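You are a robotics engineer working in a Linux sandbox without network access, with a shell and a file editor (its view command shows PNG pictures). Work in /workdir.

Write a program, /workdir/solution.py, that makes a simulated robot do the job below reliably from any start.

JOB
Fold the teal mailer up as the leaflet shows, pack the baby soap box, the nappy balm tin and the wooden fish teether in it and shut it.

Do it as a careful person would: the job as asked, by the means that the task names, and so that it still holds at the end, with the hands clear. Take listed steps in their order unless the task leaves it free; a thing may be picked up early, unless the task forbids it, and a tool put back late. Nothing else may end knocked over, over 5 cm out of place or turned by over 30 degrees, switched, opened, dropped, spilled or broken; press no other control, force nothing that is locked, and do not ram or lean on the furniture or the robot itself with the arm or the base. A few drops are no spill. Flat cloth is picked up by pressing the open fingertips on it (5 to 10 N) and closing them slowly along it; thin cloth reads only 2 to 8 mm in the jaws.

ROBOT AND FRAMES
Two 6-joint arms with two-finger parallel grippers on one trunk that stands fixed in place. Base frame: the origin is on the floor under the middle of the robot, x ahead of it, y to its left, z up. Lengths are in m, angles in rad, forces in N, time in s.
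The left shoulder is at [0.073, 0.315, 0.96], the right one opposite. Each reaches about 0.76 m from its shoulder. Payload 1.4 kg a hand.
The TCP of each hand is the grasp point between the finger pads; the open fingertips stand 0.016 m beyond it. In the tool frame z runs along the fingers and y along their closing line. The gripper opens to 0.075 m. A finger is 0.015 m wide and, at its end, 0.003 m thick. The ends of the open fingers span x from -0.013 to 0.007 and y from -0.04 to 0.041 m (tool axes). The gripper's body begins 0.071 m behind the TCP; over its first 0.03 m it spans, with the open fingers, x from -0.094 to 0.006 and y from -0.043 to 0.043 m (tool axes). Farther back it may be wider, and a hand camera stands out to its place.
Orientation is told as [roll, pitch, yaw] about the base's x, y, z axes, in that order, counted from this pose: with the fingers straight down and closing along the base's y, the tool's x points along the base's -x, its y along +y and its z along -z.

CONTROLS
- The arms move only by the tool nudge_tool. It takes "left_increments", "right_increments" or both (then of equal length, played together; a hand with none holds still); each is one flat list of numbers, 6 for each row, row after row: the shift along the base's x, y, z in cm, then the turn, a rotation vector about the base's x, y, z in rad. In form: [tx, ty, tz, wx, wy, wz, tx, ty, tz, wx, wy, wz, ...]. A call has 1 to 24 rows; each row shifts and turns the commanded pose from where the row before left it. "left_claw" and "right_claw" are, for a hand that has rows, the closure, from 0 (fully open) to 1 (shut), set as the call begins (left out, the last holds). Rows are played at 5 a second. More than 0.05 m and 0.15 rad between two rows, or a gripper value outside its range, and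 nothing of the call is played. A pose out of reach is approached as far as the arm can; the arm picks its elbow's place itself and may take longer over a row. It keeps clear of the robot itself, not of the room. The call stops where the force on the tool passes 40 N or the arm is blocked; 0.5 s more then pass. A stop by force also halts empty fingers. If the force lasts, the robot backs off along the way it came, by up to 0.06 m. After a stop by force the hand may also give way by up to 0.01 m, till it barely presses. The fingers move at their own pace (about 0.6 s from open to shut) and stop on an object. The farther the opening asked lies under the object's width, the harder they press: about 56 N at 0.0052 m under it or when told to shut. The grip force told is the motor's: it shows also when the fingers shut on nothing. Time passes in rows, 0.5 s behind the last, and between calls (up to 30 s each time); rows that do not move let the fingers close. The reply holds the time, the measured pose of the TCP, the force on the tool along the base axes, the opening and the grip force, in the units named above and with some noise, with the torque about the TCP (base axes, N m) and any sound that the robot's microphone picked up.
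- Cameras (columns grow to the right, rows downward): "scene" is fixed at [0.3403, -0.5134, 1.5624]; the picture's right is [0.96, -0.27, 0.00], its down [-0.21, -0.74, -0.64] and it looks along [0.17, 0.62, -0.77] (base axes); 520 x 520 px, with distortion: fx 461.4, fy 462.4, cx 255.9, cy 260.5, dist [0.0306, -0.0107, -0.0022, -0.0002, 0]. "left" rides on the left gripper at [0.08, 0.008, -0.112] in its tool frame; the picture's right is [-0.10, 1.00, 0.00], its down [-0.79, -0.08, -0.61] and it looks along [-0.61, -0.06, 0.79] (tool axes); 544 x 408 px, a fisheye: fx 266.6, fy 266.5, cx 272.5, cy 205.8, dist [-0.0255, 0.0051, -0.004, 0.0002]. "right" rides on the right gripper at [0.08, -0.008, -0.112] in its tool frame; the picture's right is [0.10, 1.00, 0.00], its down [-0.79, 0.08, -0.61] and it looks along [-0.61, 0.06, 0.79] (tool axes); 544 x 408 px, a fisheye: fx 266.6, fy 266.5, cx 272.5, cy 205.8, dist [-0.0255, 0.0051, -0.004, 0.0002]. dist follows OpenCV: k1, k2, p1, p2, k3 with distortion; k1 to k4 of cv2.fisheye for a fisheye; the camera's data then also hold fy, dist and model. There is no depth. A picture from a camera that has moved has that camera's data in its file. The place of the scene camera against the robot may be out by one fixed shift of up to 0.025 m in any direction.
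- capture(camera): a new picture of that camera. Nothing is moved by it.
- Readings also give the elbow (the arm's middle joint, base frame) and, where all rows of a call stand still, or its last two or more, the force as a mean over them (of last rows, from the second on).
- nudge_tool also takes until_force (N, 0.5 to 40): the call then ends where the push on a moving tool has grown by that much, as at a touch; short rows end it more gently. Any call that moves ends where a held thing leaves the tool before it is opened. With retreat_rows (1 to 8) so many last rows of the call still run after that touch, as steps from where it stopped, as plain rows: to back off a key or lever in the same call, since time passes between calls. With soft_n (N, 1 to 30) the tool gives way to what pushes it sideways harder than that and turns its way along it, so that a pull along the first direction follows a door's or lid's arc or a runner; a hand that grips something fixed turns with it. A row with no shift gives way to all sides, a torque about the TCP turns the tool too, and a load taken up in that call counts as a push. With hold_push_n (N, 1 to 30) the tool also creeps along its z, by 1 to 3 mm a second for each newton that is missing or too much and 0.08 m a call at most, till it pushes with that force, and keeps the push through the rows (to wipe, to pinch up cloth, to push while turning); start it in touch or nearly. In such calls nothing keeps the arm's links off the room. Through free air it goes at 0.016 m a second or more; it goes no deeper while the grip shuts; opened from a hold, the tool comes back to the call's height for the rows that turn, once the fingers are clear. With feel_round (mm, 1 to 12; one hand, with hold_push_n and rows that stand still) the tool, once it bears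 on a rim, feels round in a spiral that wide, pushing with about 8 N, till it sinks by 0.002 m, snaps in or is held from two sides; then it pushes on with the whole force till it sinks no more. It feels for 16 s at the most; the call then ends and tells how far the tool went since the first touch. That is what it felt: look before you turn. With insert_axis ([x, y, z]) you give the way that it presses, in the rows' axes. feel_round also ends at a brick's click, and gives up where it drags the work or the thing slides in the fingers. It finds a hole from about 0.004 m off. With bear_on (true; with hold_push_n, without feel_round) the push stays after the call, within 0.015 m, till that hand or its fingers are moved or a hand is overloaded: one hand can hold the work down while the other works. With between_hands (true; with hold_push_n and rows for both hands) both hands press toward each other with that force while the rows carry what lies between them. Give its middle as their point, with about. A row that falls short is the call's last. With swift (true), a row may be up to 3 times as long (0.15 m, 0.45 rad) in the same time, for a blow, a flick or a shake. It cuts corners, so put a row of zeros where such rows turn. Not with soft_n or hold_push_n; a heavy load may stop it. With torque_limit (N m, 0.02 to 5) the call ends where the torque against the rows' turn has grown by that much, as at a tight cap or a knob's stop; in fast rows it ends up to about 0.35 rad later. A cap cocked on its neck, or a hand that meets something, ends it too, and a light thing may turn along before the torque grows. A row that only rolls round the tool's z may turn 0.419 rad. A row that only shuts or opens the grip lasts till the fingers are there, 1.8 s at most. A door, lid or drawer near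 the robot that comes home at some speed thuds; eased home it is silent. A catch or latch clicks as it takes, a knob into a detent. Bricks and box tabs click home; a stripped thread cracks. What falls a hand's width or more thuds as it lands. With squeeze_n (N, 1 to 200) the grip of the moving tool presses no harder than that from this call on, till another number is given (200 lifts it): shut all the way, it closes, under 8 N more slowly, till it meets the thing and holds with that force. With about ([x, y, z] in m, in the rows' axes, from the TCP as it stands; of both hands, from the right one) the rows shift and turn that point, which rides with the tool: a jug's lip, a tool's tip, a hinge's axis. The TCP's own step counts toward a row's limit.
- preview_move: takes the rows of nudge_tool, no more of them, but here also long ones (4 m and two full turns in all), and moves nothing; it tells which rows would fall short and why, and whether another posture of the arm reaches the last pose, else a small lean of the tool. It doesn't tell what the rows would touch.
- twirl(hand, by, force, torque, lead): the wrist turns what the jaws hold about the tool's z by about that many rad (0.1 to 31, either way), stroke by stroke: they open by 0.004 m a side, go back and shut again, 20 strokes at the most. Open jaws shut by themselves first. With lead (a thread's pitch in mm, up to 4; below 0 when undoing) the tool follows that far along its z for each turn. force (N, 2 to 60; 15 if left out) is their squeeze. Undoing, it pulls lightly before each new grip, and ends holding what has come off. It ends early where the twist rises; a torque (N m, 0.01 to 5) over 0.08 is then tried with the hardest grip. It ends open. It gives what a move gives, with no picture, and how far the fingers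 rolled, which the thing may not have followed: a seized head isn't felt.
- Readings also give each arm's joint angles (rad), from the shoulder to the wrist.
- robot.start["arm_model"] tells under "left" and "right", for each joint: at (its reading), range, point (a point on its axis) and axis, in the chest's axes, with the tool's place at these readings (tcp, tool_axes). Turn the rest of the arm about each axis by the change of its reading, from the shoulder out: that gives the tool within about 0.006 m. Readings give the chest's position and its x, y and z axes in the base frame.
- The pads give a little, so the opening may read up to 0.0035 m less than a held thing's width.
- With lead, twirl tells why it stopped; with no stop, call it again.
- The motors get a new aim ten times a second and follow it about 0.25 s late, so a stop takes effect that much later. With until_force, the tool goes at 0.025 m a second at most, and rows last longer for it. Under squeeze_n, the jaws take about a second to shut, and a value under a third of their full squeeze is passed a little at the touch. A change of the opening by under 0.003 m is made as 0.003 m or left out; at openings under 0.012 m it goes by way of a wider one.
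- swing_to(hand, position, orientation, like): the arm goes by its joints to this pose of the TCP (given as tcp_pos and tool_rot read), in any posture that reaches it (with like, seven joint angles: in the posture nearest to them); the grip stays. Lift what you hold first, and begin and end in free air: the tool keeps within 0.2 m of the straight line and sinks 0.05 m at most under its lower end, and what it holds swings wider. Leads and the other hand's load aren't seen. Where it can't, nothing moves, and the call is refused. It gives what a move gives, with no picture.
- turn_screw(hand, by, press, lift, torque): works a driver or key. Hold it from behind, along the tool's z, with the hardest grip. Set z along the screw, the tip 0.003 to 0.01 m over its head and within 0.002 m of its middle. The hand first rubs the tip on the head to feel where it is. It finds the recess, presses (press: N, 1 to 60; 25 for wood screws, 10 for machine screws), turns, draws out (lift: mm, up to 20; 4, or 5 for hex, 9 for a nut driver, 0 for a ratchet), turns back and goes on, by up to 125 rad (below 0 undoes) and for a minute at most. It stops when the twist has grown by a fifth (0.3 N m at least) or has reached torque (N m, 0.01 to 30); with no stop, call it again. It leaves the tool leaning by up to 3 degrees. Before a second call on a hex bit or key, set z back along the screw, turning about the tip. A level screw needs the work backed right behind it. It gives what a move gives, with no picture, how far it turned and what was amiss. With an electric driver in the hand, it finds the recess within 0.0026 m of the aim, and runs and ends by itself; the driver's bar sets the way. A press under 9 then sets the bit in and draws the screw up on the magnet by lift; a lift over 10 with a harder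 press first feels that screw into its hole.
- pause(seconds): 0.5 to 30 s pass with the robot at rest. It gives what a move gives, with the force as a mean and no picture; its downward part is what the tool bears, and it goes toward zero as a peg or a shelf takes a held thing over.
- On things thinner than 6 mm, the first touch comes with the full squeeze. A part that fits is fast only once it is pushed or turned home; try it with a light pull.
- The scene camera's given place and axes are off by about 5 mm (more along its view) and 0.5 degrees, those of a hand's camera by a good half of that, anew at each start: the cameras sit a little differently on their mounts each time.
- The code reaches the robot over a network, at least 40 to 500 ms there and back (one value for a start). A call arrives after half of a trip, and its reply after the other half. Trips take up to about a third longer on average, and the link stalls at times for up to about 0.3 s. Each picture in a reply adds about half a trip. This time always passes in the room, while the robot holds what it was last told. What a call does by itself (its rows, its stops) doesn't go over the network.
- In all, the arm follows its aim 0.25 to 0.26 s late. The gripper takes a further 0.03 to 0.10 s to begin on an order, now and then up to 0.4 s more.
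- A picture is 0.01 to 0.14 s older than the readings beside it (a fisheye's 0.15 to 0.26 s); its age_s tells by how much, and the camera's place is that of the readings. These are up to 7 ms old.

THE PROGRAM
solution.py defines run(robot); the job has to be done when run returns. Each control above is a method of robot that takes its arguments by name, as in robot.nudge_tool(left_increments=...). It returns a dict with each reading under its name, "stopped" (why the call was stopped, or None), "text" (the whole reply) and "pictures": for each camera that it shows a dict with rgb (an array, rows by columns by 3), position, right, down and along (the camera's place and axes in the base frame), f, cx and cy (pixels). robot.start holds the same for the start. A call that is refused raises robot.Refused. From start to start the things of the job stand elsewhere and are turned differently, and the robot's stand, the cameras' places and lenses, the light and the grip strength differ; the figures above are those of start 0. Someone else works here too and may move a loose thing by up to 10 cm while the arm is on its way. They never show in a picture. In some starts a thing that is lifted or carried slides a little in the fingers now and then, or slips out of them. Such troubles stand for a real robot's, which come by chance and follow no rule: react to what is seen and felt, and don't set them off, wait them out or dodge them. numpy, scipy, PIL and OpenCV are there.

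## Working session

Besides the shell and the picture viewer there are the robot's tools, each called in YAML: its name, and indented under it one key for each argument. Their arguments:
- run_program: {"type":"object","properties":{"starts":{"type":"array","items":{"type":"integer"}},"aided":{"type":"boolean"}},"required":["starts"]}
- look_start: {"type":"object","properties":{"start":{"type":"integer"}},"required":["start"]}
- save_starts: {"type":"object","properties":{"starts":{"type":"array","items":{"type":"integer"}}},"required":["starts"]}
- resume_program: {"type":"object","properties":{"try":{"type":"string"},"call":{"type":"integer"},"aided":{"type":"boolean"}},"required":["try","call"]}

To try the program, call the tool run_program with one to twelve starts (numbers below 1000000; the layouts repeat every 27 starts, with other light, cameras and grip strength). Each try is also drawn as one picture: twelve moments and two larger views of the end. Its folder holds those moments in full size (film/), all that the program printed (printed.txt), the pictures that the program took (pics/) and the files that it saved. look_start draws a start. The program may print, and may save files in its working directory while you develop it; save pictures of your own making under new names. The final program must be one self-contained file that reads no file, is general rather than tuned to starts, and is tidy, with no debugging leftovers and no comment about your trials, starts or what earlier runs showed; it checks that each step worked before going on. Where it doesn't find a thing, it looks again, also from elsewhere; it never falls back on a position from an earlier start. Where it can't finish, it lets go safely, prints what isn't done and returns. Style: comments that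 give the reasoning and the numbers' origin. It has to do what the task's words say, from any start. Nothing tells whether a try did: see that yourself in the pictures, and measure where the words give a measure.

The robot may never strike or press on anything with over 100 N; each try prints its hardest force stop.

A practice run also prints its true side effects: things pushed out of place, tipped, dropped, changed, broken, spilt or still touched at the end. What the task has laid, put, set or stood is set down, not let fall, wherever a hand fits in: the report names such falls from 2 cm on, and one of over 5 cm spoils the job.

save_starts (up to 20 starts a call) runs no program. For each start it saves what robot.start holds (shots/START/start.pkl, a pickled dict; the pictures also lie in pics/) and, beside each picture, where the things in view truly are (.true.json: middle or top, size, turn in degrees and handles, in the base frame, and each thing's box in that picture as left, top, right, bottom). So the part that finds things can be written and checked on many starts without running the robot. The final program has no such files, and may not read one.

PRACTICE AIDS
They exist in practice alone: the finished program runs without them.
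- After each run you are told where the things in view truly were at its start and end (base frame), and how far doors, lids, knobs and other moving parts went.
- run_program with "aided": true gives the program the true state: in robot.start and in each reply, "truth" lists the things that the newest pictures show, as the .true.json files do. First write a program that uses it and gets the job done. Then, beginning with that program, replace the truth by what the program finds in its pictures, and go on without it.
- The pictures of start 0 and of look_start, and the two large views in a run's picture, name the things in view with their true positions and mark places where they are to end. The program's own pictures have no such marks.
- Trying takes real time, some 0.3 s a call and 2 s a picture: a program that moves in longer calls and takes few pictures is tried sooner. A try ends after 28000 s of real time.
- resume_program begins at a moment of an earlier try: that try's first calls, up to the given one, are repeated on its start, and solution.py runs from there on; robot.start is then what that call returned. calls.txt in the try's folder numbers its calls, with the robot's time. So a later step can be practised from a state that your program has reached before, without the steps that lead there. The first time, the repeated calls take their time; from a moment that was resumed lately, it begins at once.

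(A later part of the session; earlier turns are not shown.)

run_program:
  starts: [0,3,13,19]
  aided: true

```text
start 0: the program ran to its end; ended at 180 s after 128 calls; force stops 0; side effects: none; picture: runs/085_start0/film.png
truly, at the start (base frame, m): teal mailer middle [0.458, 0.062, 0.741], turned -74.0 degrees; baby soap box middle [0.396, 0.491, 0.749], turned 87.0 degrees; teal mailer inside top [0.462, 0.063, 0.743], turned -74.0 degrees; nappy balm tin middle [0.54, 0.346, 0.749], turned -96.0 degrees; wooden fish teether middle [0.424, -0.245, 0.749], turned 64.0 degrees; teal mailer front wall middle [0.379, 0.038, 0.741], turned to 0.0 degrees (shut 90.0, open 0.0); teal mailer right front ear middle [0.415, -0.08, 0.741], turned to -0.0 degrees (shut 90.0, open 0.0); teal mailer left front ear middle [0.345, 0.157, 0.741], turned to -0.0 degrees (shut 90.0, open 0.0); teal mailer right outer wall middle [0.496, -0.065, 0.741], turned to -0.0 degrees (shut 90.0, open 0.0); teal mailer right wall top middle [0.505, -0.096, 0.741], turned to 0.0 degrees (shut 90.0, open 0.0); teal mailer left outer wall middle [0.421, 0.189, 0.741], turned to -0.0 degrees (shut 90.0, open 0.0); teal mailer right inner wall middle [0.514, -0.127, 0.741], turned to 0.0 degrees (shut 90.0, open 0.0); teal mailer left wall top middle [0.412, 0.22, 0.741], turned to 0.0 degrees (shut 90.0, open 0.0); teal mailer back wall middle [0.538, 0.085, 0.741], turned to -0.0 degrees (shut 90.0, open 0.0); teal mailer right back ear middle [0.571, -0.034, 0.741], turned to 0.0 degrees (shut 90.0, open 0.0); teal mailer left inner wall middle [0.403, 0.25, 0.741], turned to 0.0 degrees (shut 90.0, open 0.0)
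truly, at the end (base frame, m): teal mailer middle [0.458, 0.062, 0.741], turned -74.0 degrees; baby soap box middle [0.396, 0.491, 0.749], turned 87.0 degrees; teal mailer inside top [0.462, 0.063, 0.743], turned -74.0 degrees; nappy balm tin middle [0.54, 0.346, 0.749], turned -96.0 degrees; wooden fish teether middle [0.424, -0.245, 0.749], turned 64.0 degrees; teal mailer left inner wall middle [0.403, 0.25, 0.741], turned to 0.0 degrees (shut 90.0, open 0.0); teal mailer left wall top middle [0.412, 0.22, 0.741], turned to 0.0 degrees (shut 90.0, open 0.0); teal mailer left outer wall middle [0.421, 0.189, 0.741], turned to -0.0 degrees (shut 90.0, open 0.0); teal mailer left front ear middle [0.345, 0.157, 0.741], turned to -0.0 degrees (shut 90.0, open 0.0); teal mailer left back ear middle [0.502, 0.203, 0.741], turned to 0.0 degrees (shut 90.0, open 0.0); teal mailer left lid wing middle [0.585, 0.217, 0.741], turned to 0.0 degrees (shut 90.0, open 0.0); teal mailer right front ear middle [0.415, -0.08, 0.741], turned to -0.0 degrees (shut 90.0, open 0.0); teal mailer right inner wall middle [0.514, -0.127, 0.741], turned to 0.0 degrees (shut 90.0, open 0.0); teal mailer right wall top middle [0.505, -0.096, 0.741], turned to 0.0 degrees (shut 90.0, open 0.0); teal mailer front wall middle [0.379, 0.038, 0.741], turned to 0.0 degrees (shut 90.0, open 0.0); teal mailer right outer wall middle [0.496, -0.065, 0.741], turned to -0.0 degrees (shut 90.0, open 0.0)
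truly, parts that move: teal mailer front wall turns from 90 (shut) to 0 (open) degrees: 0 at the start, 0 to 0 on the way, 0 at the end; teal mailer right front ear turns from 90 (shut) to 0 (open) degrees: -0 at the start, -0 to -0 on the way, -0 at the end; teal mailer left front ear turns from 90 (shut) to 0 (open) degrees: -0 at the start, -0 to -0 on the way, -0 at the end; teal mailer right outer wall turns from 90 (shut) to 0 (open) degrees: -0 at the start, -0 to -0 on the way, -0 at the end; teal mailer right wall top turns from 90 (shut) to 0 (open) degrees: 0 at the start, 0 to 0 on the way, 0 at the end; teal mailer left outer wall turns from 90 (shut) to 0 (open) degrees: -0 at the start, -0 to -0 on the way, -0 at the end; teal mailer right inner wall turns from 90 (shut) to 0 (open) degrees: 0 at the start, 0 to 0 on the way, 0 at the end; teal mailer left wall top turns from 90 (shut) to 0 (open) degrees: 0 at the start, 0 to 0 on the way, 0 at the end
skip (20, -30, 60) (0, 15, 45)
skip (20, -30, 60) (0, 15, 45)
128

start 3: the program ran to its end; ended at 173 s after 124 calls; force stops 0; side effects: none; picture: runs/085_start3/film.png
truly, at the start (base frame, m): teal mailer middle [0.425, -0.005, 0.741], turned -33.0 degrees; baby soap box middle [0.639, 0.298, 0.749], turned 55.0 degrees; teal mailer inside top [0.427, -0.002, 0.743], turned -33.0 degrees; nappy balm tin middle [0.313, 0.283, 0.749], turned 126.0 degrees; wooden fish teether middle [0.446, -0.379, 0.749], turned -23.0 degrees; teal mailer left lid wing middle [0.421, 0.195, 0.741], turned to 0.0 degrees (shut 90.0, open 0.0); teal mailer left back ear middle [0.366, 0.131, 0.741], turned to 0.0 degrees (shut 90.0, open 0.0); teal mailer front wall middle [0.38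, -0.074, 0.741], turned to 0.0 degrees (shut 90.0, open 0.0); teal mailer left inner wall middle [0.26, 0.103, 0.741], turned to 0.0 degrees (shut 90.0, open 0.0); teal mailer left wall top middle [0.287, 0.085, 0.741], turned to 0.0 degrees (shut 90.0, open 0.0); teal mailer left front ear middle [0.277, -0.005, 0.741], turned to -0.0 degrees (shut 90.0, open 0.0); teal mailer left outer wall middle [0.314, 0.068, 0.741], turned to -0.0 degrees (shut 90.0, open 0.0); teal mailer right front ear middle [0.484, -0.141, 0.741], turned to -0.0 degrees (shut 90.0, open 0.0); teal mailer lid middle [0.515, 0.133, 0.741], turned to -0.0 degrees (shut 90.0, open 0.0); teal mailer back wall middle [0.471, 0.065, 0.741], turned to -0.0 degrees (shut 90.0, open 0.0); teal mailer tuck flap middle [0.558, 0.198, 0.741], turned to -0.0 degrees (shut 90.0, open 0.0)
truly, at the end (base frame, m): teal mailer middle [0.425, -0.005, 0.741], turned -33.0 degrees; baby soap box middle [0.639, 0.298, 0.749], turned 55.0 degrees; teal mailer inside top [0.427, -0.002, 0.743], turned -33.0 degrees; nappy balm tin middle [0.313, 0.283, 0.749], turned 126.0 degrees; wooden fish teether middle [0.446, -0.379, 0.749], turned -23.0 degrees; teal mailer left lid wing middle [0.421, 0.195, 0.741], turned to 0.0 degrees (shut 90.0, open 0.0); teal mailer left back ear middle [0.366, 0.131, 0.741], turned to 0.0 degrees (shut 90.0, open 0.0); teal mailer right front ear middle [0.484, -0.141, 0.741], turned to -0.0 degrees (shut 90.0, open 0.0); teal mailer left inner wall middle [0.26, 0.103, 0.741], turned to 0.0 degrees (shut 90.0, open 0.0); teal mailer tuck flap middle [0.558, 0.198, 0.741], turned to -0.0 degrees (shut 90.0, open 0.0); teal mailer left wall top middle [0.287, 0.085, 0.741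], turned to 0.0 degrees (shut 90.0, open 0.0); teal mailer lid middle [0.515, 0.133, 0.741], turned to -0.0 degrees (shut 90.0, open 0.0); teal mailer front wall middle [0.38, -0.074, 0.741], turned to 0.0 degrees (shut 90.0, open 0.0); teal mailer left outer wall middle [0.314, 0.068, 0.741], turned to -0.0 degrees (shut 90.0, open 0.0); teal mailer back wall middle [0.471, 0.065, 0.741], turned to -0.0 degrees (shut 90.0, open 0.0); teal mailer right outer wall middle [0.536, -0.078, 0.741], turned to -0.0 degrees (shut 90.0, open 0.0)
truly, parts that move: teal mailer left lid wing turns from 90 (shut) to 0 (open) degrees: 0 at the start, 0 to 0 on the way, 0 at the end; teal mailer left back ear turns from 90 (shut) to 0 (open) degrees: 0 at the start, 0 to 0 on the way, 0 at the end; teal mailer front wall turns from 90 (shut) to 0 (open) degrees: 0 at the start, 0 to 0 on the way, 0 at the end; teal mailer left inner wall turns from 90 (shut) to 0 (open) degrees: 0 at the start, 0 to 0 on the way, 0 at the end; teal mailer left wall top turns from 90 (shut) to 0 (open) degrees: 0 at the start, 0 to 0 on the way, 0 at the end; teal mailer left front ear turns from 90 (shut) to 0 (open) degrees: -0 at the start, -0 to -0 on the way, -0 at the end; teal mailer left outer wall turns from 90 (shut) to 0 (open) degrees: -0 at the start, -0 to -0 on the way, -0 at the end; teal mailer right front ear turns from 90 (shut) to 0 (open) degrees: -0 at the start, -0 to -0 on the way, -0 at the end
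skip (20, -30, 60) (0, 15, 45)
skip (20, -30, 60) (0, 15, 45)
124

start 13: the program ran to its end; ended at 176 s after 121 calls; force stops 0; side effects: none; picture: runs/085_start13/film.png
truly, at the start (base frame, m): teal mailer middle [0.377, 0.026, 0.741], turned -56.0 degrees; baby soap box middle [0.519, 0.36, 0.749], turned 94.0 degrees; teal mailer inside top [0.38, 0.029, 0.743], turned -56.0 degrees; nappy balm tin middle [0.491, 0.491, 0.749], turned -19.0 degrees; wooden fish teether middle [0.653, -0.179, 0.749], turned -90.0 degrees; teal mailer left inner wall middle [0.267, 0.19, 0.741], turned to 0.0 degrees (shut 90.0, open 0.0); teal mailer left wall top middle [0.285, 0.163, 0.741], turned to 0.0 degrees (shut 90.0, open 0.0); teal mailer left back ear middle [0.376, 0.175, 0.741], turned to 0.0 degrees (shut 90.0, open 0.0); teal mailer left outer wall middle [0.303, 0.136, 0.741], turned to -0.0 degrees (shut 90.0, open 0.0); teal mailer left lid wing middle [0.451, 0.212, 0.741], turned to 0.0 degrees (shut 90.0, open 0.0); teal mailer left front ear middle [0.24, 0.084, 0.741], turned to -0.0 degrees (shut 90.0, open 0.0); teal mailer back wall middle [0.446, 0.073, 0.741], turned to -0.0 degrees (shut 90.0, open 0.0); teal mailer lid middle [0.513, 0.118, 0.741], turned to -0.0 degrees (shut 90.0, open 0.0); teal mailer front wall middle [0.308, -0.02, 0.741], turned to -0.0 degrees (shut 90.0, open 0.0); teal mailer tuck flap middle [0.578, 0.161, 0.741], turned to -0.0 degrees (shut 90.0, open 0.0); teal mailer right front ear middle [0.378, -0.122, 0.741], turned to -0.0 degrees (shut 90.0, open 0.0)
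truly, at the end (base frame, m): teal mailer middle [0.377, 0.026, 0.741], turned -56.0 degrees; baby soap box middle [0.519, 0.36, 0.749], turned 94.0 degrees; teal mailer inside top [0.38, 0.029, 0.743], turned -56.0 degrees; nappy balm tin middle [0.491, 0.491, 0.749], turned -19.0 degrees; wooden fish teether middle [0.653, -0.179, 0.749], turned -90.0 degrees; teal mailer left lid wing middle [0.451, 0.212, 0.741], turned to 0.0 degrees (shut 90.0, open 0.0); teal mailer left inner wall middle [0.267, 0.19, 0.741], turned to 0.0 degrees (shut 90.0, open 0.0); teal mailer left back ear middle [0.376, 0.175, 0.741], turned to 0.0 degrees (shut 90.0, open 0.0); teal mailer left wall top middle [0.285, 0.163, 0.741], turned to 0.0 degrees (shut 90.0, open 0.0); teal mailer left outer wall middle [0.303, 0.136, 0.741], turned to -0.0 degrees (shut 90.0, open 0.0); teal mailer right front ear middle [0.378, -0.122, 0.741], turned to -0.0 degrees (shut 90.0, open 0.0); teal mailer right inner wall middle [0.486, -0.137, 0.741], turned to 0.0 degrees (shut 90.0, open 0.0); teal mailer right wall top middle [0.469, -0.11, 0.741], turned to 0.0 degrees (shut 90.0, open 0.0); teal mailer left front ear middle [0.24, 0.084, 0.741], turned to -0.0 degrees (shut 90.0, open 0.0); teal mailer right outer wall middle [0.451, -0.084, 0.741], turned to -0.0 degrees (shut 90.0, open 0.0); teal mailer lid middle [0.513, 0.118, 0.741], turned to -0.0 degrees (shut 90.0, open 0.0)
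truly, parts that move: teal mailer left inner wall turns from 90 (shut) to 0 (open) degrees: 0 at the start, 0 to 0 on the way, 0 at the end; teal mailer left wall top turns from 90 (shut) to 0 (open) degrees: 0 at the start, 0 to 0 on the way, 0 at the end; teal mailer left back ear turns from 90 (shut) to 0 (open) degrees: 0 at the start, 0 to 0 on the way, 0 at the end; teal mailer left outer wall turns from 90 (shut) to 0 (open) degrees: -0 at the start, -0 to -0 on the way, -0 at the end; teal mailer left lid wing turns from 90 (shut) to 0 (open) degrees: 0 at the start, 0 to 0 on the way, 0 at the end; teal mailer left front ear turns from 90 (shut) to 0 (open) degrees: -0 at the start, -0 to -0 on the way, -0 at the end; teal mailer back wall turns from 90 (shut) to 0 (open) degrees: -0 at the start, -0 to -0 on the way, -0 at the end; teal mailer lid turns from 90 (shut) to 0 (open) degrees: -0 at the start, -0 to -0 on the way, -0 at the end
skip (20, -30, 60) (0, 15, 45)
skip (20, -30, 60) (0, 15, 45)
121

start 19: the program ran to its end; ended at 166 s after 124 calls; force stops 0; side effects: none; picture: runs/085_start19/film.png
truly, at the start (base frame, m): teal mailer middle [0.481, 0.026, 0.741], turned -105.0 degrees; baby soap box middle [0.497, 0.361, 0.749], turned 148.0 degrees; teal mailer inside top [0.485, 0.025, 0.743], turned -105.0 degrees; nappy balm tin middle [0.611, 0.461, 0.749], turned -26.0 degrees; wooden fish teether middle [0.422, -0.323, 0.749], turned -154.0 degrees; teal mailer right front ear middle [0.371, -0.073, 0.741], turned to -0.0 degrees (shut 90.0, open 0.0); teal mailer right outer wall middle [0.448, -0.102, 0.741], turned to -0.0 degrees (shut 90.0, open 0.0); teal mailer right wall top middle [0.44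, -0.133, 0.741], turned to 0.0 degrees (shut 90.0, open 0.0); teal mailer right inner wall middle [0.431, -0.164, 0.741], turned to 0.0 degrees (shut 90.0, open 0.0); teal mailer front wall middle [0.401, 0.047, 0.741], turned to 0.0 degrees (shut 90.0, open 0.0); teal mailer right back ear middle [0.529, -0.114, 0.741], turned to 0.0 degrees (shut 90.0, open 0.0); teal mailer left front ear middle [0.434, 0.166, 0.741], turned to -0.0 degrees (shut 90.0, open 0.0); teal mailer back wall middle [0.562, 0.005, 0.741], turned to -0.0 degrees (shut 90.0, open 0.0); teal mailer right lid wing middle [0.612, -0.125, 0.741], turned to 0.0 degrees (shut 90.0, open 0.0); teal mailer left wall top middle [0.523, 0.186, 0.741], turned to 0.0 degrees (shut 90.0, open 0.0); teal mailer left inner wall middle [0.531, 0.216, 0.741], turned to 0.0 degrees (shut 90.0, open 0.0)
truly, at the end (base frame, m): teal mailer middle [0.481, 0.026, 0.741], turned -105.0 degrees; baby soap box middle [0.497, 0.361, 0.749], turned 148.0 degrees; teal mailer inside top [0.485, 0.025, 0.743], turned -105.0 degrees; nappy balm tin middle [0.611, 0.461, 0.749], turned -26.0 degrees; wooden fish teether middle [0.422, -0.323, 0.749], turned -154.0 degrees; teal mailer right inner wall middle [0.431, -0.164, 0.741], turned to 0.0 degrees (shut 90.0, open 0.0); teal mailer left front ear middle [0.434, 0.166, 0.741], turned to -0.0 degrees (shut 90.0, open 0.0); teal mailer left inner wall middle [0.531, 0.216, 0.741], turned to 0.0 degrees (shut 90.0, open 0.0); teal mailer right wall top middle [0.44, -0.133, 0.741], turned to 0.0 degrees (shut 90.0, open 0.0); teal mailer left wall top middle [0.523, 0.186, 0.741], turned to 0.0 degrees (shut 90.0, open 0.0); teal mailer left outer wall middle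 [0.515, 0.154, 0.741], turned to -0.0 degrees (shut 90.0, open 0.0); teal mailer right outer wall middle [0.448, -0.102, 0.741], turned to -0.0 degrees (shut 90.0, open 0.0); teal mailer right front ear middle [0.371, -0.073, 0.741], turned to -0.0 degrees (shut 90.0, open 0.0); teal mailer right back ear middle [0.529, -0.114, 0.741], turned to 0.0 degrees (shut 90.0, open 0.0); teal mailer front wall middle [0.401, 0.047, 0.741], turned to 0.0 degrees (shut 90.0, open 0.0); teal mailer left back ear middle [0.592, 0.125, 0.741], turned to 0.0 degrees (shut 90.0, open 0.0)
truly, parts that move: teal mailer right front ear turns from 90 (shut) to 0 (open) degrees: -0 at the start, -0 to -0 on the way, -0 at the end; teal mailer right outer wall turns from 90 (shut) to 0 (open) degrees: -0 at the start, -0 to -0 on the way, -0 at the end; teal mailer right wall top turns from 90 (shut) to 0 (open) degrees: 0 at the start, 0 to 0 on the way, 0 at the end; teal mailer right inner wall turns from 90 (shut) to 0 (open) degrees: 0 at the start, 0 to 0 on the way, 0 at the end; teal mailer front wall turns from 90 (shut) to 0 (open) degrees: 0 at the start, 0 to 0 on the way, 0 at the end; teal mailer right back ear turns from 90 (shut) to 0 (open) degrees: 0 at the start, 0 to 0 on the way, 0 at the end; teal mailer left front ear turns from 90 (shut) to 0 (open) degrees: -0 at the start, -0 to -0 on the way, -0 at the end; teal mailer back wall turns from 90 (shut) to 0 (open) degrees: -0 at the start, -0 to -0 on the way, -0 at the end
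skip (20, -30, 60) (0, 15, 45)
skip (20, -30, 60) (0, 15, 45)
124
```

```bash
cd /workdir; ls; ls src tools v; wc -l src/*.py tools/*.py; ls runs | tail -20
```

```text
build.py
pics
runs
shots
solution.py
src
start0
tools
v
src:
dev.py
p0_head.py
p1_mailer.py
p2_arm.py
p3_view.py
p4_hand.py
x_cal.py

tools:
__pycache__
base.py
box.py
c1.py
c2.py
c3.py
c4.py
c5.py
c6.py
cam.py
core.py
dev.py
flat.py
geo.py
mo.py
mock.py
mont.py
o1.py
steps.py
t1.py

v:
a.png
blank.npy
c1.pkl
c3.pkl
c4.pkl
cal9.pkl
close_ok.py
s0.png
scenes0.png
scenes1.png
scenes2.png
states
t.py
t2.py
    41 src/dev.py
   112 src/p0_head.py
   101 src/p1_mailer.py
    91 src/p2_arm.py
   187 src/p3_view.py
   212 src/p4_hand.py
    23 src/x_cal.py
   119 tools/base.py
    45 tools/box.py
    10 tools/c1.py
    25 tools/c2.py
    31 tools/c3.py
    36 tools/c4.py
    10 tools/c5.py
    18 tools/c6.py
    28 tools/cam.py
   701 tools/core.py
   120 tools/dev.py
    47 tools/flat.py
    70 tools/geo.py
   161 tools/mo.py
    31 tools/mock.py
    15 tools/mont.py
    25 tools/o1.py
   157 tools/steps.py
    17 tools/t1.py
  2433 total
069_start9
070_start9
071_start9
072_start9
073_start9
074_start9
075_start9
076_start9
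077_start9
078_start9
079_start9
080_start9
081_start9
082_start9
083_start9
084_start9
085_start0
085_start13
085_start19
085_start3
```

```bash
cd /workdir; cat src/p0_head.py src/p1_mailer.py src/p2_arm.py
```

```text
"""Fold the teal mailer, pack the soap box, the balm tin and the fish teether, and shut it.

Lengths are in mm, angles in degrees (joints in rad) and forces in N. The mailer's frame has its
origin on the table under the middle of the floor panel, u to the right, v towards the lid, z up.
Every move is written for the right hand; the left hand plays its mirror image.

The arms read several degrees off and give way by some mm a newton. So they are first calibrated on
the flat blank, the mailer is measured again before each fold, and a push is commanded as a place
plus the force wanted there.
"""
import re

import cv2
import numpy as np
from scipy.optimize import least_squares
from scipy.spatial.transform import Rotation

TABLE = 740.0  # usual table height; what is left over goes into the arms' calibration


class Failed(Exception):
    """A step did not have the effect that it should."""


# ---------------------------------------------------------------------------------- geometry

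def spin(axis, rad):
    x, y, z = axis
    c, s = np.cos(rad), np.sin(rad)
    k = 1 - c
    return np.array([[c + x * x * k, x * y * k - z * s, x * z * k + y * s],
                     [y * x * k + z * s, c + y * y * k, y * z * k - x * s],
                     [z * x * k - y * s, z * y * k + x * s, c + z * z * k]])


def rx(a):
    return spin((1, 0, 0), np.radians(a))


def ry(a):
    return spin((0, 1, 0), np.radians(a))


def rz(a):
    return spin((0, 0, 1), np.radians(a))


def from_vector(w):
    return Rotation.from_rotvec(np.array(w, float)).as_matrix()


def turn_between(A, B):
    """Rotation vector that takes the pose A to the pose B."""
    return Rotation.from_matrix(B[:3, :3] @ A[:3, :3].T).as_rotvec()


def at(p=(0, 0, 0), R=np.eye(3)):
    M = np.eye(4)
    M[:3, :3], M[:3, 3] = R, p
    return M


def about(p, R):
    """The turn R about the point p."""
    return at(p - R @ np.array(p, float), R)


def inverse(M):
    return at(-M[:3, :3].T @ M[:3, 3], M[:3, :3].T)


def apply(M, points):
    return np.asarray(points, float) @ M[:3, :3].T + M[:3, 3]


def shift(M, *d):
    return at(M[:3, 3] + d, M[:3, :3])


def backed(M, d):
    """The hand's pose M drawn back along its fingers."""
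    return M @ at((0, 0, -d))


def blend(A, B, t):
    return at(A[:3, 3] + t * (B - A)[:3, 3], from_vector(t * turn_between(A, B)) @ A[:3, :3])


def on_table(x, y, yaw):
    return at((x, y, TABLE), rz(yaw))


def yaw_of(M):
    return np.degrees(np.arctan2(M[1, 0], M[0, 0]))


def wrap(a):
    return (a + 180) % 360 - 180


def norm(v):
    return float(np.linalg.norm(v))


def attitude(camera, back=0, side=0):
    """Fingers down and the hand's camera towards the azimuth `camera` (-90 is the robot's side).

    `back` leans the hand's body towards its camera, `side` a quarter turn to the left of that.
    """
    return rz(camera) @ rx(-side) @ ry(back) @ np.diag([1.0, -1.0, -1.0])


# -------------------------------------------------------------------------------- the mailer

HALF = 1.4  # half the card's thickness; the creases lie in its middle


def cutting_plan():
    """Panels as name: (parent, point on the crease, its axis, outline, the outline's cut edges).

    The sizes are those of the flat blank, measured in rectified pictures. A positive angle folds
    a panel the way that the leaflet shows.
    """
    def both(half):
        return half + [(-u, v) for u, v in half[::-1]]

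    plan = {
        'floor': (None, (0, 0), (1, 0), both([(103.3, -54), (103.3, 54)]), []),
        'front': ('floor', (0, -54), (-1, 0), both([(11.5, -112.6), (99.8, -112.6), (99.8, -54)]),
                  [0, 4]),
        'back': ('floor', (0, 54), (1, 0), both([(99.8, 54), (99.8, 111.9)]), []),
        'lid': ('back', (0, 111.9), (1, 0), both([(92.3, 111.9), (92.3, 216.6)]), []),
        'tuck': ('lid', (0, 216.6), (1, 0),
                 both([(88.5, 216.6), (86.5, 254), (82, 264), (72, 269.7)]), range(7)),
    }
    ear = [(99.8, 57), (146, 57), (150.3, 61), (150.3, 94.3), (126.3, 109.1), (99.8, 110.6)]
    wing = [(92.3, 113.5), (100, 115), (110, 120), (122, 131), (133, 145.3), (141, 159),
            (141, 194), (92.3, 210.2)]
    for s, side in ((1, ' right'), (-1, ' left')):
        for name, parent, outline, cuts in (
                ('front ear', 'front', [(u, -v) for u, v in ear], range(5)),
                ('back ear', 'back', ear, range(5)),
                ('outer', 'floor', [(103.3, -56.1), (161.4, -56.1), (161.4, 56.1), (103.3, 56.1)],
                 [0, 2]),
                ('top', 'outer' + side, [(161.4, -52), (168.1, -52), (168.1, 52), (161.4, 52)], []),
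                ('inner', 'top' + side,
                 [(168.1, -52.1), (224.9, -49.1), (224.9, 49.1), (168.1, 52.1)], range(3)),
                ('wing', 'lid', wing, range(7))):
            plan[name + side] = (parent, (s * outline[0][0], 0), (0, -s),
                                 [(s * u, v) for u, v in outline], cuts)
    return {name: (parent, np.r_[point, 0.0], np.r_[axis, 0.0], np.array(outline, float), cuts)
            for name, (parent, point, axis, outline, cuts) in plan.items()}


PANELS = cutting_plan()
NAMES = list(PANELS)
MIDDLE = (0, 45, 0)  # the flat blank's centre of area
OUTLINE = np.vstack([np.c_[p[3], np.zeros(len(p[3]))] for p in PANELS.values()])


def panel_frames(angles):
    """For each panel, the transform from the flat blank's coordinates to the mailer's frame."""
    frames = {'floor': at((0, 0, HALF))}
    for name in NAMES[1:]:
        parent, point, axis = PANELS[name][:3]
        frames[name] = frames[parent] @ about(point, spin(axis, np.radians(angles.get(name, 0))))
    return frames


def carried_by(hinge):
    """Which panels move when this crease is folded."""
    moved = {hinge}
    for name in NAMES:
        if PANELS[name][0] in moved:
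            moved.add(name)
    return np.array([name in moved for name in NAMES])


def edge_samples():
    """A point every 5 mm round each panel: its panel, place, outward normal, and if it is cut."""
    rows = []
    for k, (_, _, _, outline, cuts) in enumerate(PANELS.values()):
        for i, (a, b) in enumerate(zip(outline, np.roll(outline, -1, 0))):
            out = np.array([b[1] - a[1], a[0] - b[0]]) / norm(b - a)
            out *= np.sign(out @ (a - outline.mean(0)))
            n = max(1, int(norm(b - a) / 5))
            rows += [(k, np.r_[a + (b - a) * (j + 0.5) / n, 0], np.r_[out, 0], i in cuts)
                     for j in range(n)]
    return [np.array(column) for column in zip(*rows)]


EDGE_PANEL, EDGE_POINT, EDGE_OUT, EDGE_CUT = edge_samples()


def crosses(frames, eye, points, skip=None):
    """For each point, how far along the sight line from `eye` the first panel is (1 = the point)."""
    first = np.full(len(points), np.inf)
    for k, M in enumerate(frames):
        back = inverse(M)
        o = apply(back, eye)
        d = apply(back, points) - o
        t = -o[2] / np.where(np.abs(d[:, 2]) < 1e-9, 1e-9, d[:, 2])
        outline = PANELS[NAMES[k]][3]
        side = np.roll(outline, -1, 0) - outline
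        rel = (o[:2] + t[:, None] * d[:, :2])[:, None] - outline
        area = side[:, 0] * rel[..., 1] - side[:, 1] * rel[..., 0]
        hit = (t > 0) & ((area >= 0).all(1) | (area <= 0).all(1))
        if skip is not None:
            hit &= skip != k
        first = np.where(hit, np.minimum(first, t), first)
    return first


# ---------------------------------------------------------------------------------- the arms

JOINTS = [0, 1, 3, 4, 5, 6]  # the third of the seven readings belongs to no real joint
TIP = at((2, 0, 16.5))       # the fingertips' middle in the tool frame
# Newton metres for a radian between a joint's aim and its motor, and radians that a newton metre
# bends behind the motor: found by pushing on the table.
STIFFNESS = np.array([300, 400, 350, 16, 15, 11.0])
FLEX = np.array([0.001, 0.0011, 0.0011, 0.005, 0.005, 0.005])


class Arm:
    """Kinematics of one arm, from its joints to the fingertips, and the errors of its readings."""

    def __init__(self, start, name):
        model = start['arm_model'][name]
        chest = at(1000 * np.array(start['chest position']))
        self.zero = np.array(model['at'])[JOINTS]
        self.limits = np.array(model['range'])[JOINTS]
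        self.points = apply(chest, 1000 * np.array(model['point'])[JOINTS])
        self.axes = np.array(model['axis'], float)[JOINTS]
        self.axes /= np.linalg.norm(self.axes, axis=1, keepdims=True)
        tool = Rotation.from_matrix(np.array(model['tool_axes']).T).as_matrix()
        self.tool = chest @ at(1000 * np.array(model['tcp']), tool) @ TIP
        self.errors = USUAL_ERRORS.copy()
        # With all joints at zero the arm stands upright, which shows its link lengths.
        M, p, axes = self.forward(np.zeros(6))
        wrist, forearm = np.r_[p[5, 0], p[4, 1:]], p[3] - p[2]
        self.sense = np.sign(axes[0, 2])
        self.shoulder = np.array([p[1, 0] - p[0, 0], p[1, 2]])
        self.links = p[2, 2] - p[1, 2], np.hypot(forearm[0], forearm[2]), wrist[2] - p[3, 2]
        self.crank = np.arctan2(forearm[0], forearm[2])
        self.wrist = apply(inverse(M), wrist)

    def forward(self, q):
        """The fingertips' pose, and a point on each joint's axis with its direction."""
        R, p, points, axes = np.eye(3), np.zeros(3), [], []
        for point, axis, angle in zip(self.points, self.axes, q - self.zero):
            points.append(R @ point + p)
            axes.append(R @ axis)
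            R = R @ spin(axis, angle)
            p = points[-1] - R @ point
        return at(p, R) @ self.tool, np.array(points), np.array(axes)

    def solve(self, M):
        """Joints for the pose M, and the margin to the nearest limit (below 0: out of reach)."""
        upper, fore, last = self.links
        wrist = apply(M, self.wrist)
        out = wrist[:2] - self.points[0, :2]
        azimuth = np.arctan2(out[1], out[0])
        R = spin((0, 0, 1), -azimuth) @ M[:3, :3]
        z = R[:, 2]
        pitch = np.arctan2(z[0], z[2]) % (2 * np.pi)
        aim = np.array([norm(out) - last * np.sin(pitch), wrist[2] - last * np.cos(pitch)])
        aim -= self.shoulder
        bend = np.arccos(np.clip((aim @ aim - upper ** 2 - fore ** 2) / (2 * upper * fore), -1, 1))
        lift = np.arctan2(*aim) - np.arctan2(fore * np.sin(bend), upper + fore * np.cos(bend))
        elbow = bend - self.crank
        x = np.array([np.cos(pitch), 0, -np.sin(pitch)])
        roll = np.arctan2(np.cross(x, R[:, 0]) @ z, x @ R[:, 0])
        q = np.array([self.sense * azimuth, lift, elbow, pitch - lift - elbow,
                      np.arccos(np.clip(self.sense * z[1], -1, 1)), self.sense * roll])
        slack = np.minimum(q - self.limits[:, 0], self.limits[:, 1] - q).min()
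        return q, min(slack, (upper + fore - norm(aim)) / 125)

    def levers(self, q):
        """Metres that the fingertips move for a radian of each joint."""
        M, points, axes = self.forward(q)
        return np.cross(axes, M[:3, 3] - points) / 1000

    def weights(self, q):
        """Gravity's torque on each joint; rough masses will do, as the calibration scales it."""
        M, p, axes = self.forward(q)
        centres = np.array([(p[1] + p[2]) / 2, (p[2] + p[3]) / 2, p[4], p[5],
                            apply(M, (-46, 0, -100))])
        loads = np.outer([1.4, 1.0, 0.45, 0.4, 0.6], [0, 0, -0.0098])
        return np.array([axes[i] @ np.cross(centres - p[i], loads)[max(i - 1, 0):].sum(0)
                         for i in range(6)])

    def terms(self, q):
        """What a joint's error grows with: nothing (its zero), its load, and its own angle."""
        return np.array([np.ones(6), self.weights(q), q - MID_POSTURE * [self.sense, 1, 1, 1, 1, 1]])

    def misreading(self, q):
        return (self.errors[6:].reshape(3, 6) * self.terms(q)).sum(0)


MID_POSTURE = np.array([0, 0.6, 1.5, 0.6, 1.57, 0])
USUAL_ERRORS = np.zeros(24)
ERROR_SPREAD = np.r_[[3] * 3, [0.006] * 3, [0.05] * 6, [0.02] * 12]
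```

```bash
cd /workdir; cat src/p3_view.py
```

```text
# ------------------------------------------------------------------------------------ seeing

def block(xs, ys, zs):
    return np.array([(x, y, z) for x in xs for y in ys for z in zs], float)


def hand_parts(opening):
    """Convex parts of a hand in the fingertips' frame, after the sizes given for the gripper."""
    profile = [(3, 0), (-4, 0), (-44, -44), (-96, -70), (3, -40), (3, -80), (-96, -80)]
    parts = [np.array([(x, s * (opening / 2 + t), z) for x, z in profile for t in (0, 2 - 0.31 * z)])
             for s in (1, -1)]
    parts.append(block((-96, 8), np.linspace(-52, 52, 7), (-76, -98, -120)))
    parts.append(block((-78, -14), (-32, 0, 32), (-110, -160, -210)))
    return parts


class View:
    """One picture with the camera's pose, its tealness, and where the robot is in the way."""

    def __init__(self, picture, pose):
        self.lens, self.pose, self.rgb = picture, pose, picture['rgb']
        soft = cv2.GaussianBlur(self.rgb.astype(np.float32), (0, 0), 0.7)
        # Green and blue over red, against the brightness: card reads about 0.5, in shadow too,
        # and wood, the things and the robot read 0 or less.
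        self.teal = (soft[..., 1:].mean(-1) - soft[..., 0]) / (soft.mean(-1) + 12)
        self.clear = np.zeros(self.teal.shape, np.uint8)
        self.clear[3:-3, 3:-3] = 1
        if picture['model'] == 'fisheye':  # its picture ends in a circle
            rows, columns = np.indices(self.teal.shape)
            self.clear[np.hypot(columns - picture['cx'], rows - picture['cy']) > 262] = 0

    def project(self, points):
        x, y, z = np.moveaxis(apply(inverse(self.pose), points), -1, 0)
        lens, k = self.lens, self.lens['dist']
        if lens['model'] == 'fisheye':
            r = np.hypot(x, y) + 1e-9
            t = np.minimum(np.arctan2(r, z), 1.5)
            scale = t * np.polyval([k[3], k[2], k[1], k[0], 1], t * t) / r
        else:
            z = np.maximum(z, 1)
            scale = np.polyval([k[1], k[0], 1], np.minimum((x * x + y * y) / (z * z), 1)) / z
        return np.stack([lens['f'] * x * scale + lens['cx'], lens['fy'] * y * scale + lens['cy']], -1)

    def hide(self, part):
        if apply(inverse(self.pose), part)[:, 2].max() > 20:
            hull = cv2.convexHull(np.int32(np.clip(self.project(part), -2000, 2000)))
            cv2.fillConvexPoly(self.clear, hull, 0)
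            cv2.polylines(self.clear, [hull], True, 0, 7)

    @staticmethod
    def sample(image, pixels):
        pixels = np.float32(pixels)
        return cv2.remap(image, pixels[..., 0], pixels[..., 1], cv2.INTER_LINEAR)

    def rectify(self, image, plane, size, step):
        """`image` seen square on to the plane z = 0 of a frame, rows along its y."""
        u, v = np.meshgrid(*[(np.arange(n) - (n - 1) / 2) * step for n in size])
        return self.sample(image, self.project(apply(plane, np.stack([u, v, 0 * u], -1))))


class Fit:
    """The folded mailer laid over one picture by its edges, where teal ends.

    The unknowns are the mailer's place on the table, a small error of the camera's pose, and the
    creases named in `spreads`; each is tied to its first guess by its spread.
    """

    def __init__(self, view, box, angles, spreads, slide, camera=(1.5, 0.35), start=None):
        self.view, self.guess, self.hinges = view, (box, angles), list(spreads)
        self.spread = np.r_[slide, slide, slide / 2.5, [camera[0]] * 3, [camera[1]] * 3,
                            list(spreads.values())]
        self.x = np.zeros(len(self.spread)) if start is None else start * self.spread
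        for doubt in (1, 0.8, 0.6, 0.4, 0.25, 0.15, 0.08, 0.04, 0.02):
            self.improve(doubt)
        self.place()
        self.score = (np.where(self.matched, 1, -0.5).sum()
                      - 2 * np.sum((self.x / self.spread) ** 2))

    def place(self):
        x, (box, angles) = self.x, self.guess
        self.box = shift(box @ at(R=rz(x[2])), x[0], x[1], 0)
        self.angles = {**angles, **{h: angles.get(h, 0) + d for h, d in zip(self.hinges, x[9:])}}
        # Moving the mailer about the camera is the same as moving the camera the other way.
        self.error = shift(about(self.view.pose[:3, 3], from_vector(np.radians(x[6:9]))), *x[3:6])
        return np.array([self.error @ self.box @ M for M in panel_frames(self.angles).values()])

    def edges(self, frames):
        """The edge samples that the camera should see, with their pixels and outward normals."""
        view, eye, M = self.view, self.view.pose[:3, 3], frames[EDGE_PANEL]
        points = np.einsum('nij,nj->ni', M[:, :3, :3], EDGE_POINT) + M[:, :3, 3]
        out, face = np.einsum('nij,nj->ni', M[:, :3, :3], EDGE_OUT), M[:, :3, 2]
        sight = points - eye
        range_ = np.linalg.norm(sight, axis=1)
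        sight /= range_[:, None]
        facing = (face * sight).sum(1)
        across = np.cross(np.cross(face, out), sight)
        across /= np.linalg.norm(across, axis=1, keepdims=True) + 1e-9
        across *= np.sign((across * out).sum(1))[:, None]
        # A cut edge is brown, so teal ends at the near face; a crease is teal all round.
        points += HALF * np.where(EDGE_CUT[:, None], -np.sign(facing)[:, None] * face, across)
        pixel = range_ / view.lens['f']
        seen = crosses(frames, eye, points, EDGE_PANEL) > 1 - 4 / range_
        alone = np.isinf(crosses(frames, eye, points + across * (2 + 3 * pixel)[:, None]))
        brown = EDGE_CUT & (-(out * sight).sum(1) * 2 * HALF > 1.5 * pixel)
        brown &= crosses(frames, eye, points + 3 * out, EDGE_PANEL) > 1 + 4 / range_
        pixels = view.project(points)
        free = view.sample(view.clear, pixels[None])[0] > 0
        use = np.flatnonzero(seen & (alone | brown) & free & (np.abs(facing) > 0.07))
        points, pixels = points[use], pixels[use]
        slope = np.stack([view.project(points + e) - pixels for e in np.eye(3)], -1)
        along = np.einsum('nij,nj->ni', slope, np.cross(face, out)[use])
        normals = along[:, ::-1] * [1, -1] / (np.linalg.norm(along, axis=1, keepdims=True) + 1e-9)
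        gain = np.einsum('ni,nij->nj', normals, slope)
        sign = np.sign((gain * across[use]).sum(1))[:, None]
        return EDGE_PANEL[use], points, pixels, normals * sign, gain * sign

    def improve(self, doubt):
        frames = self.place()
        self.panels, points, pixels, normals, gain = self.edges(frames)
        self.matched, self.sigma = np.zeros(len(points), bool), self.spread
        if len(points) < 5:
            return

        def swing(axis, point):
            return np.radians((gain * np.cross(axis, points - point)).sum(1))

        columns = [gain[:, 0], gain[:, 1], swing((0, 0, 1), self.box[:3, 3]), *gain.T]
        columns += [swing(axis, self.view.pose[:3, 3]) for axis in np.eye(3)]
        for hinge in self.hinges:
            M, (_, point, axis, _, _) = frames[NAMES.index(hinge)], PANELS[hinge]
            columns.append(swing(M[:3, :3] @ axis, apply(M, point)) * carried_by(hinge)[self.panels])
        J = np.array(columns).T

        # Seek each edge along its normal, as far as the doubt that is left could have moved it.
        reach = np.clip(doubt * np.linalg.norm(J * self.spread, axis=1), 1.5, 25)
        steps = np.arange(-int(2 * reach.max()) - 2, int(2 * reach.max()) + 2.1, 0.5)
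        line = pixels[:, None] + steps[:, None] * normals[:, None]
        teal, clear = self.view.sample(self.view.teal, line), self.view.sample(self.view.clear, line)
        teal = np.clip(teal, -0.1, 0.5)
        drop = (teal[:, :-6] - teal[:, 6:]) * (teal[:, :-6] > 0.15) * clear[:, :-6] * clear[:, 6:]
        steps = steps[3:-3]
        best = np.argmax(drop * np.exp(-0.5 * (steps / reach[:, None]) ** 2), 1)
        near = drop * (np.abs(steps - steps[best, None]) <= 2)
        found = near.max(1) > 0.15
        miss = (near ** 2 @ steps) / ((near ** 2).sum(1) + 1e-9)

        # Neighbouring samples err together, so four of them count as one with a pixel's error.
        left, prior = miss, np.diag(self.spread ** -2.0)
        for width in (1, 0.6, 0.4):
            weight = found / (1 + (left / (1 + width * reach)) ** 2) ** 2 / (4 + reach ** 2)
            inform = J.T @ (J * weight[:, None]) + prior
            step = np.linalg.solve(inform, J.T @ (weight * miss) - prior @ self.x)
            left = miss - J @ step
        self.x = self.x + step
        self.matched = found & (np.abs(left) < 1.5)
        self.sigma = np.sqrt(np.diag(np.linalg.inv(inform)))
        self.pixels = pixels

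    def support(self, name):
        """How many edge samples of this panel were found, and how many should have been."""
        mine = self.panels == NAMES.index(name)
        return int(self.matched[mine].sum()), int(mine.sum())


def find_blank(view, near=None):
    """The flat blank's rough pose: its shape is slid and turned over the rectified table."""
    step, half = 6.0, 47  # the blank reaches 250 mm from its middle
    centre = (480, 50) if near is None else apply(near, MIDDLE)[:2]
    size = (2 * half + 1 + 2 * (60 if near is None else 25),) * 2
    plane = at((*centre, TABLE + 2 * HALF))
    teal = view.rectify(view.teal, plane, size, step)
    vote = np.where(teal > 0.15, 1, -1) * (view.rectify(view.clear, plane, size, step) > 0)
    best = (-np.inf,)
    for yaw in np.arange(0, 360, 4) if near is None else yaw_of(near) + np.arange(-36, 37, 3):
        shape = np.zeros((2 * half + 1,) * 2, np.uint8)
        for panel in PANELS.values():
            corners = (panel[3] - MIDDLE[:2]) @ rz(yaw)[:2, :2].T / step + half
            cv2.fillPoly(shape, [np.int32(corners * 16)], 1, shift=4)
        template = 2.0 * shape - cv2.dilate(shape, np.ones((9, 9), np.uint8))
        scores = cv2.matchTemplate(np.float32(vote), np.float32(template), cv2.TM_CCORR)
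        _, score, _, corner = cv2.minMaxLoc(scores)
        if score > best[0]:
            middle = centre + (np.array(corner) + half - (size[0] - 1) / 2) * step
            best = score, on_table(*middle, yaw) @ inverse(at(MIDDLE)), np.abs(template).sum()
    return best[1], best[0] / best[2]
```

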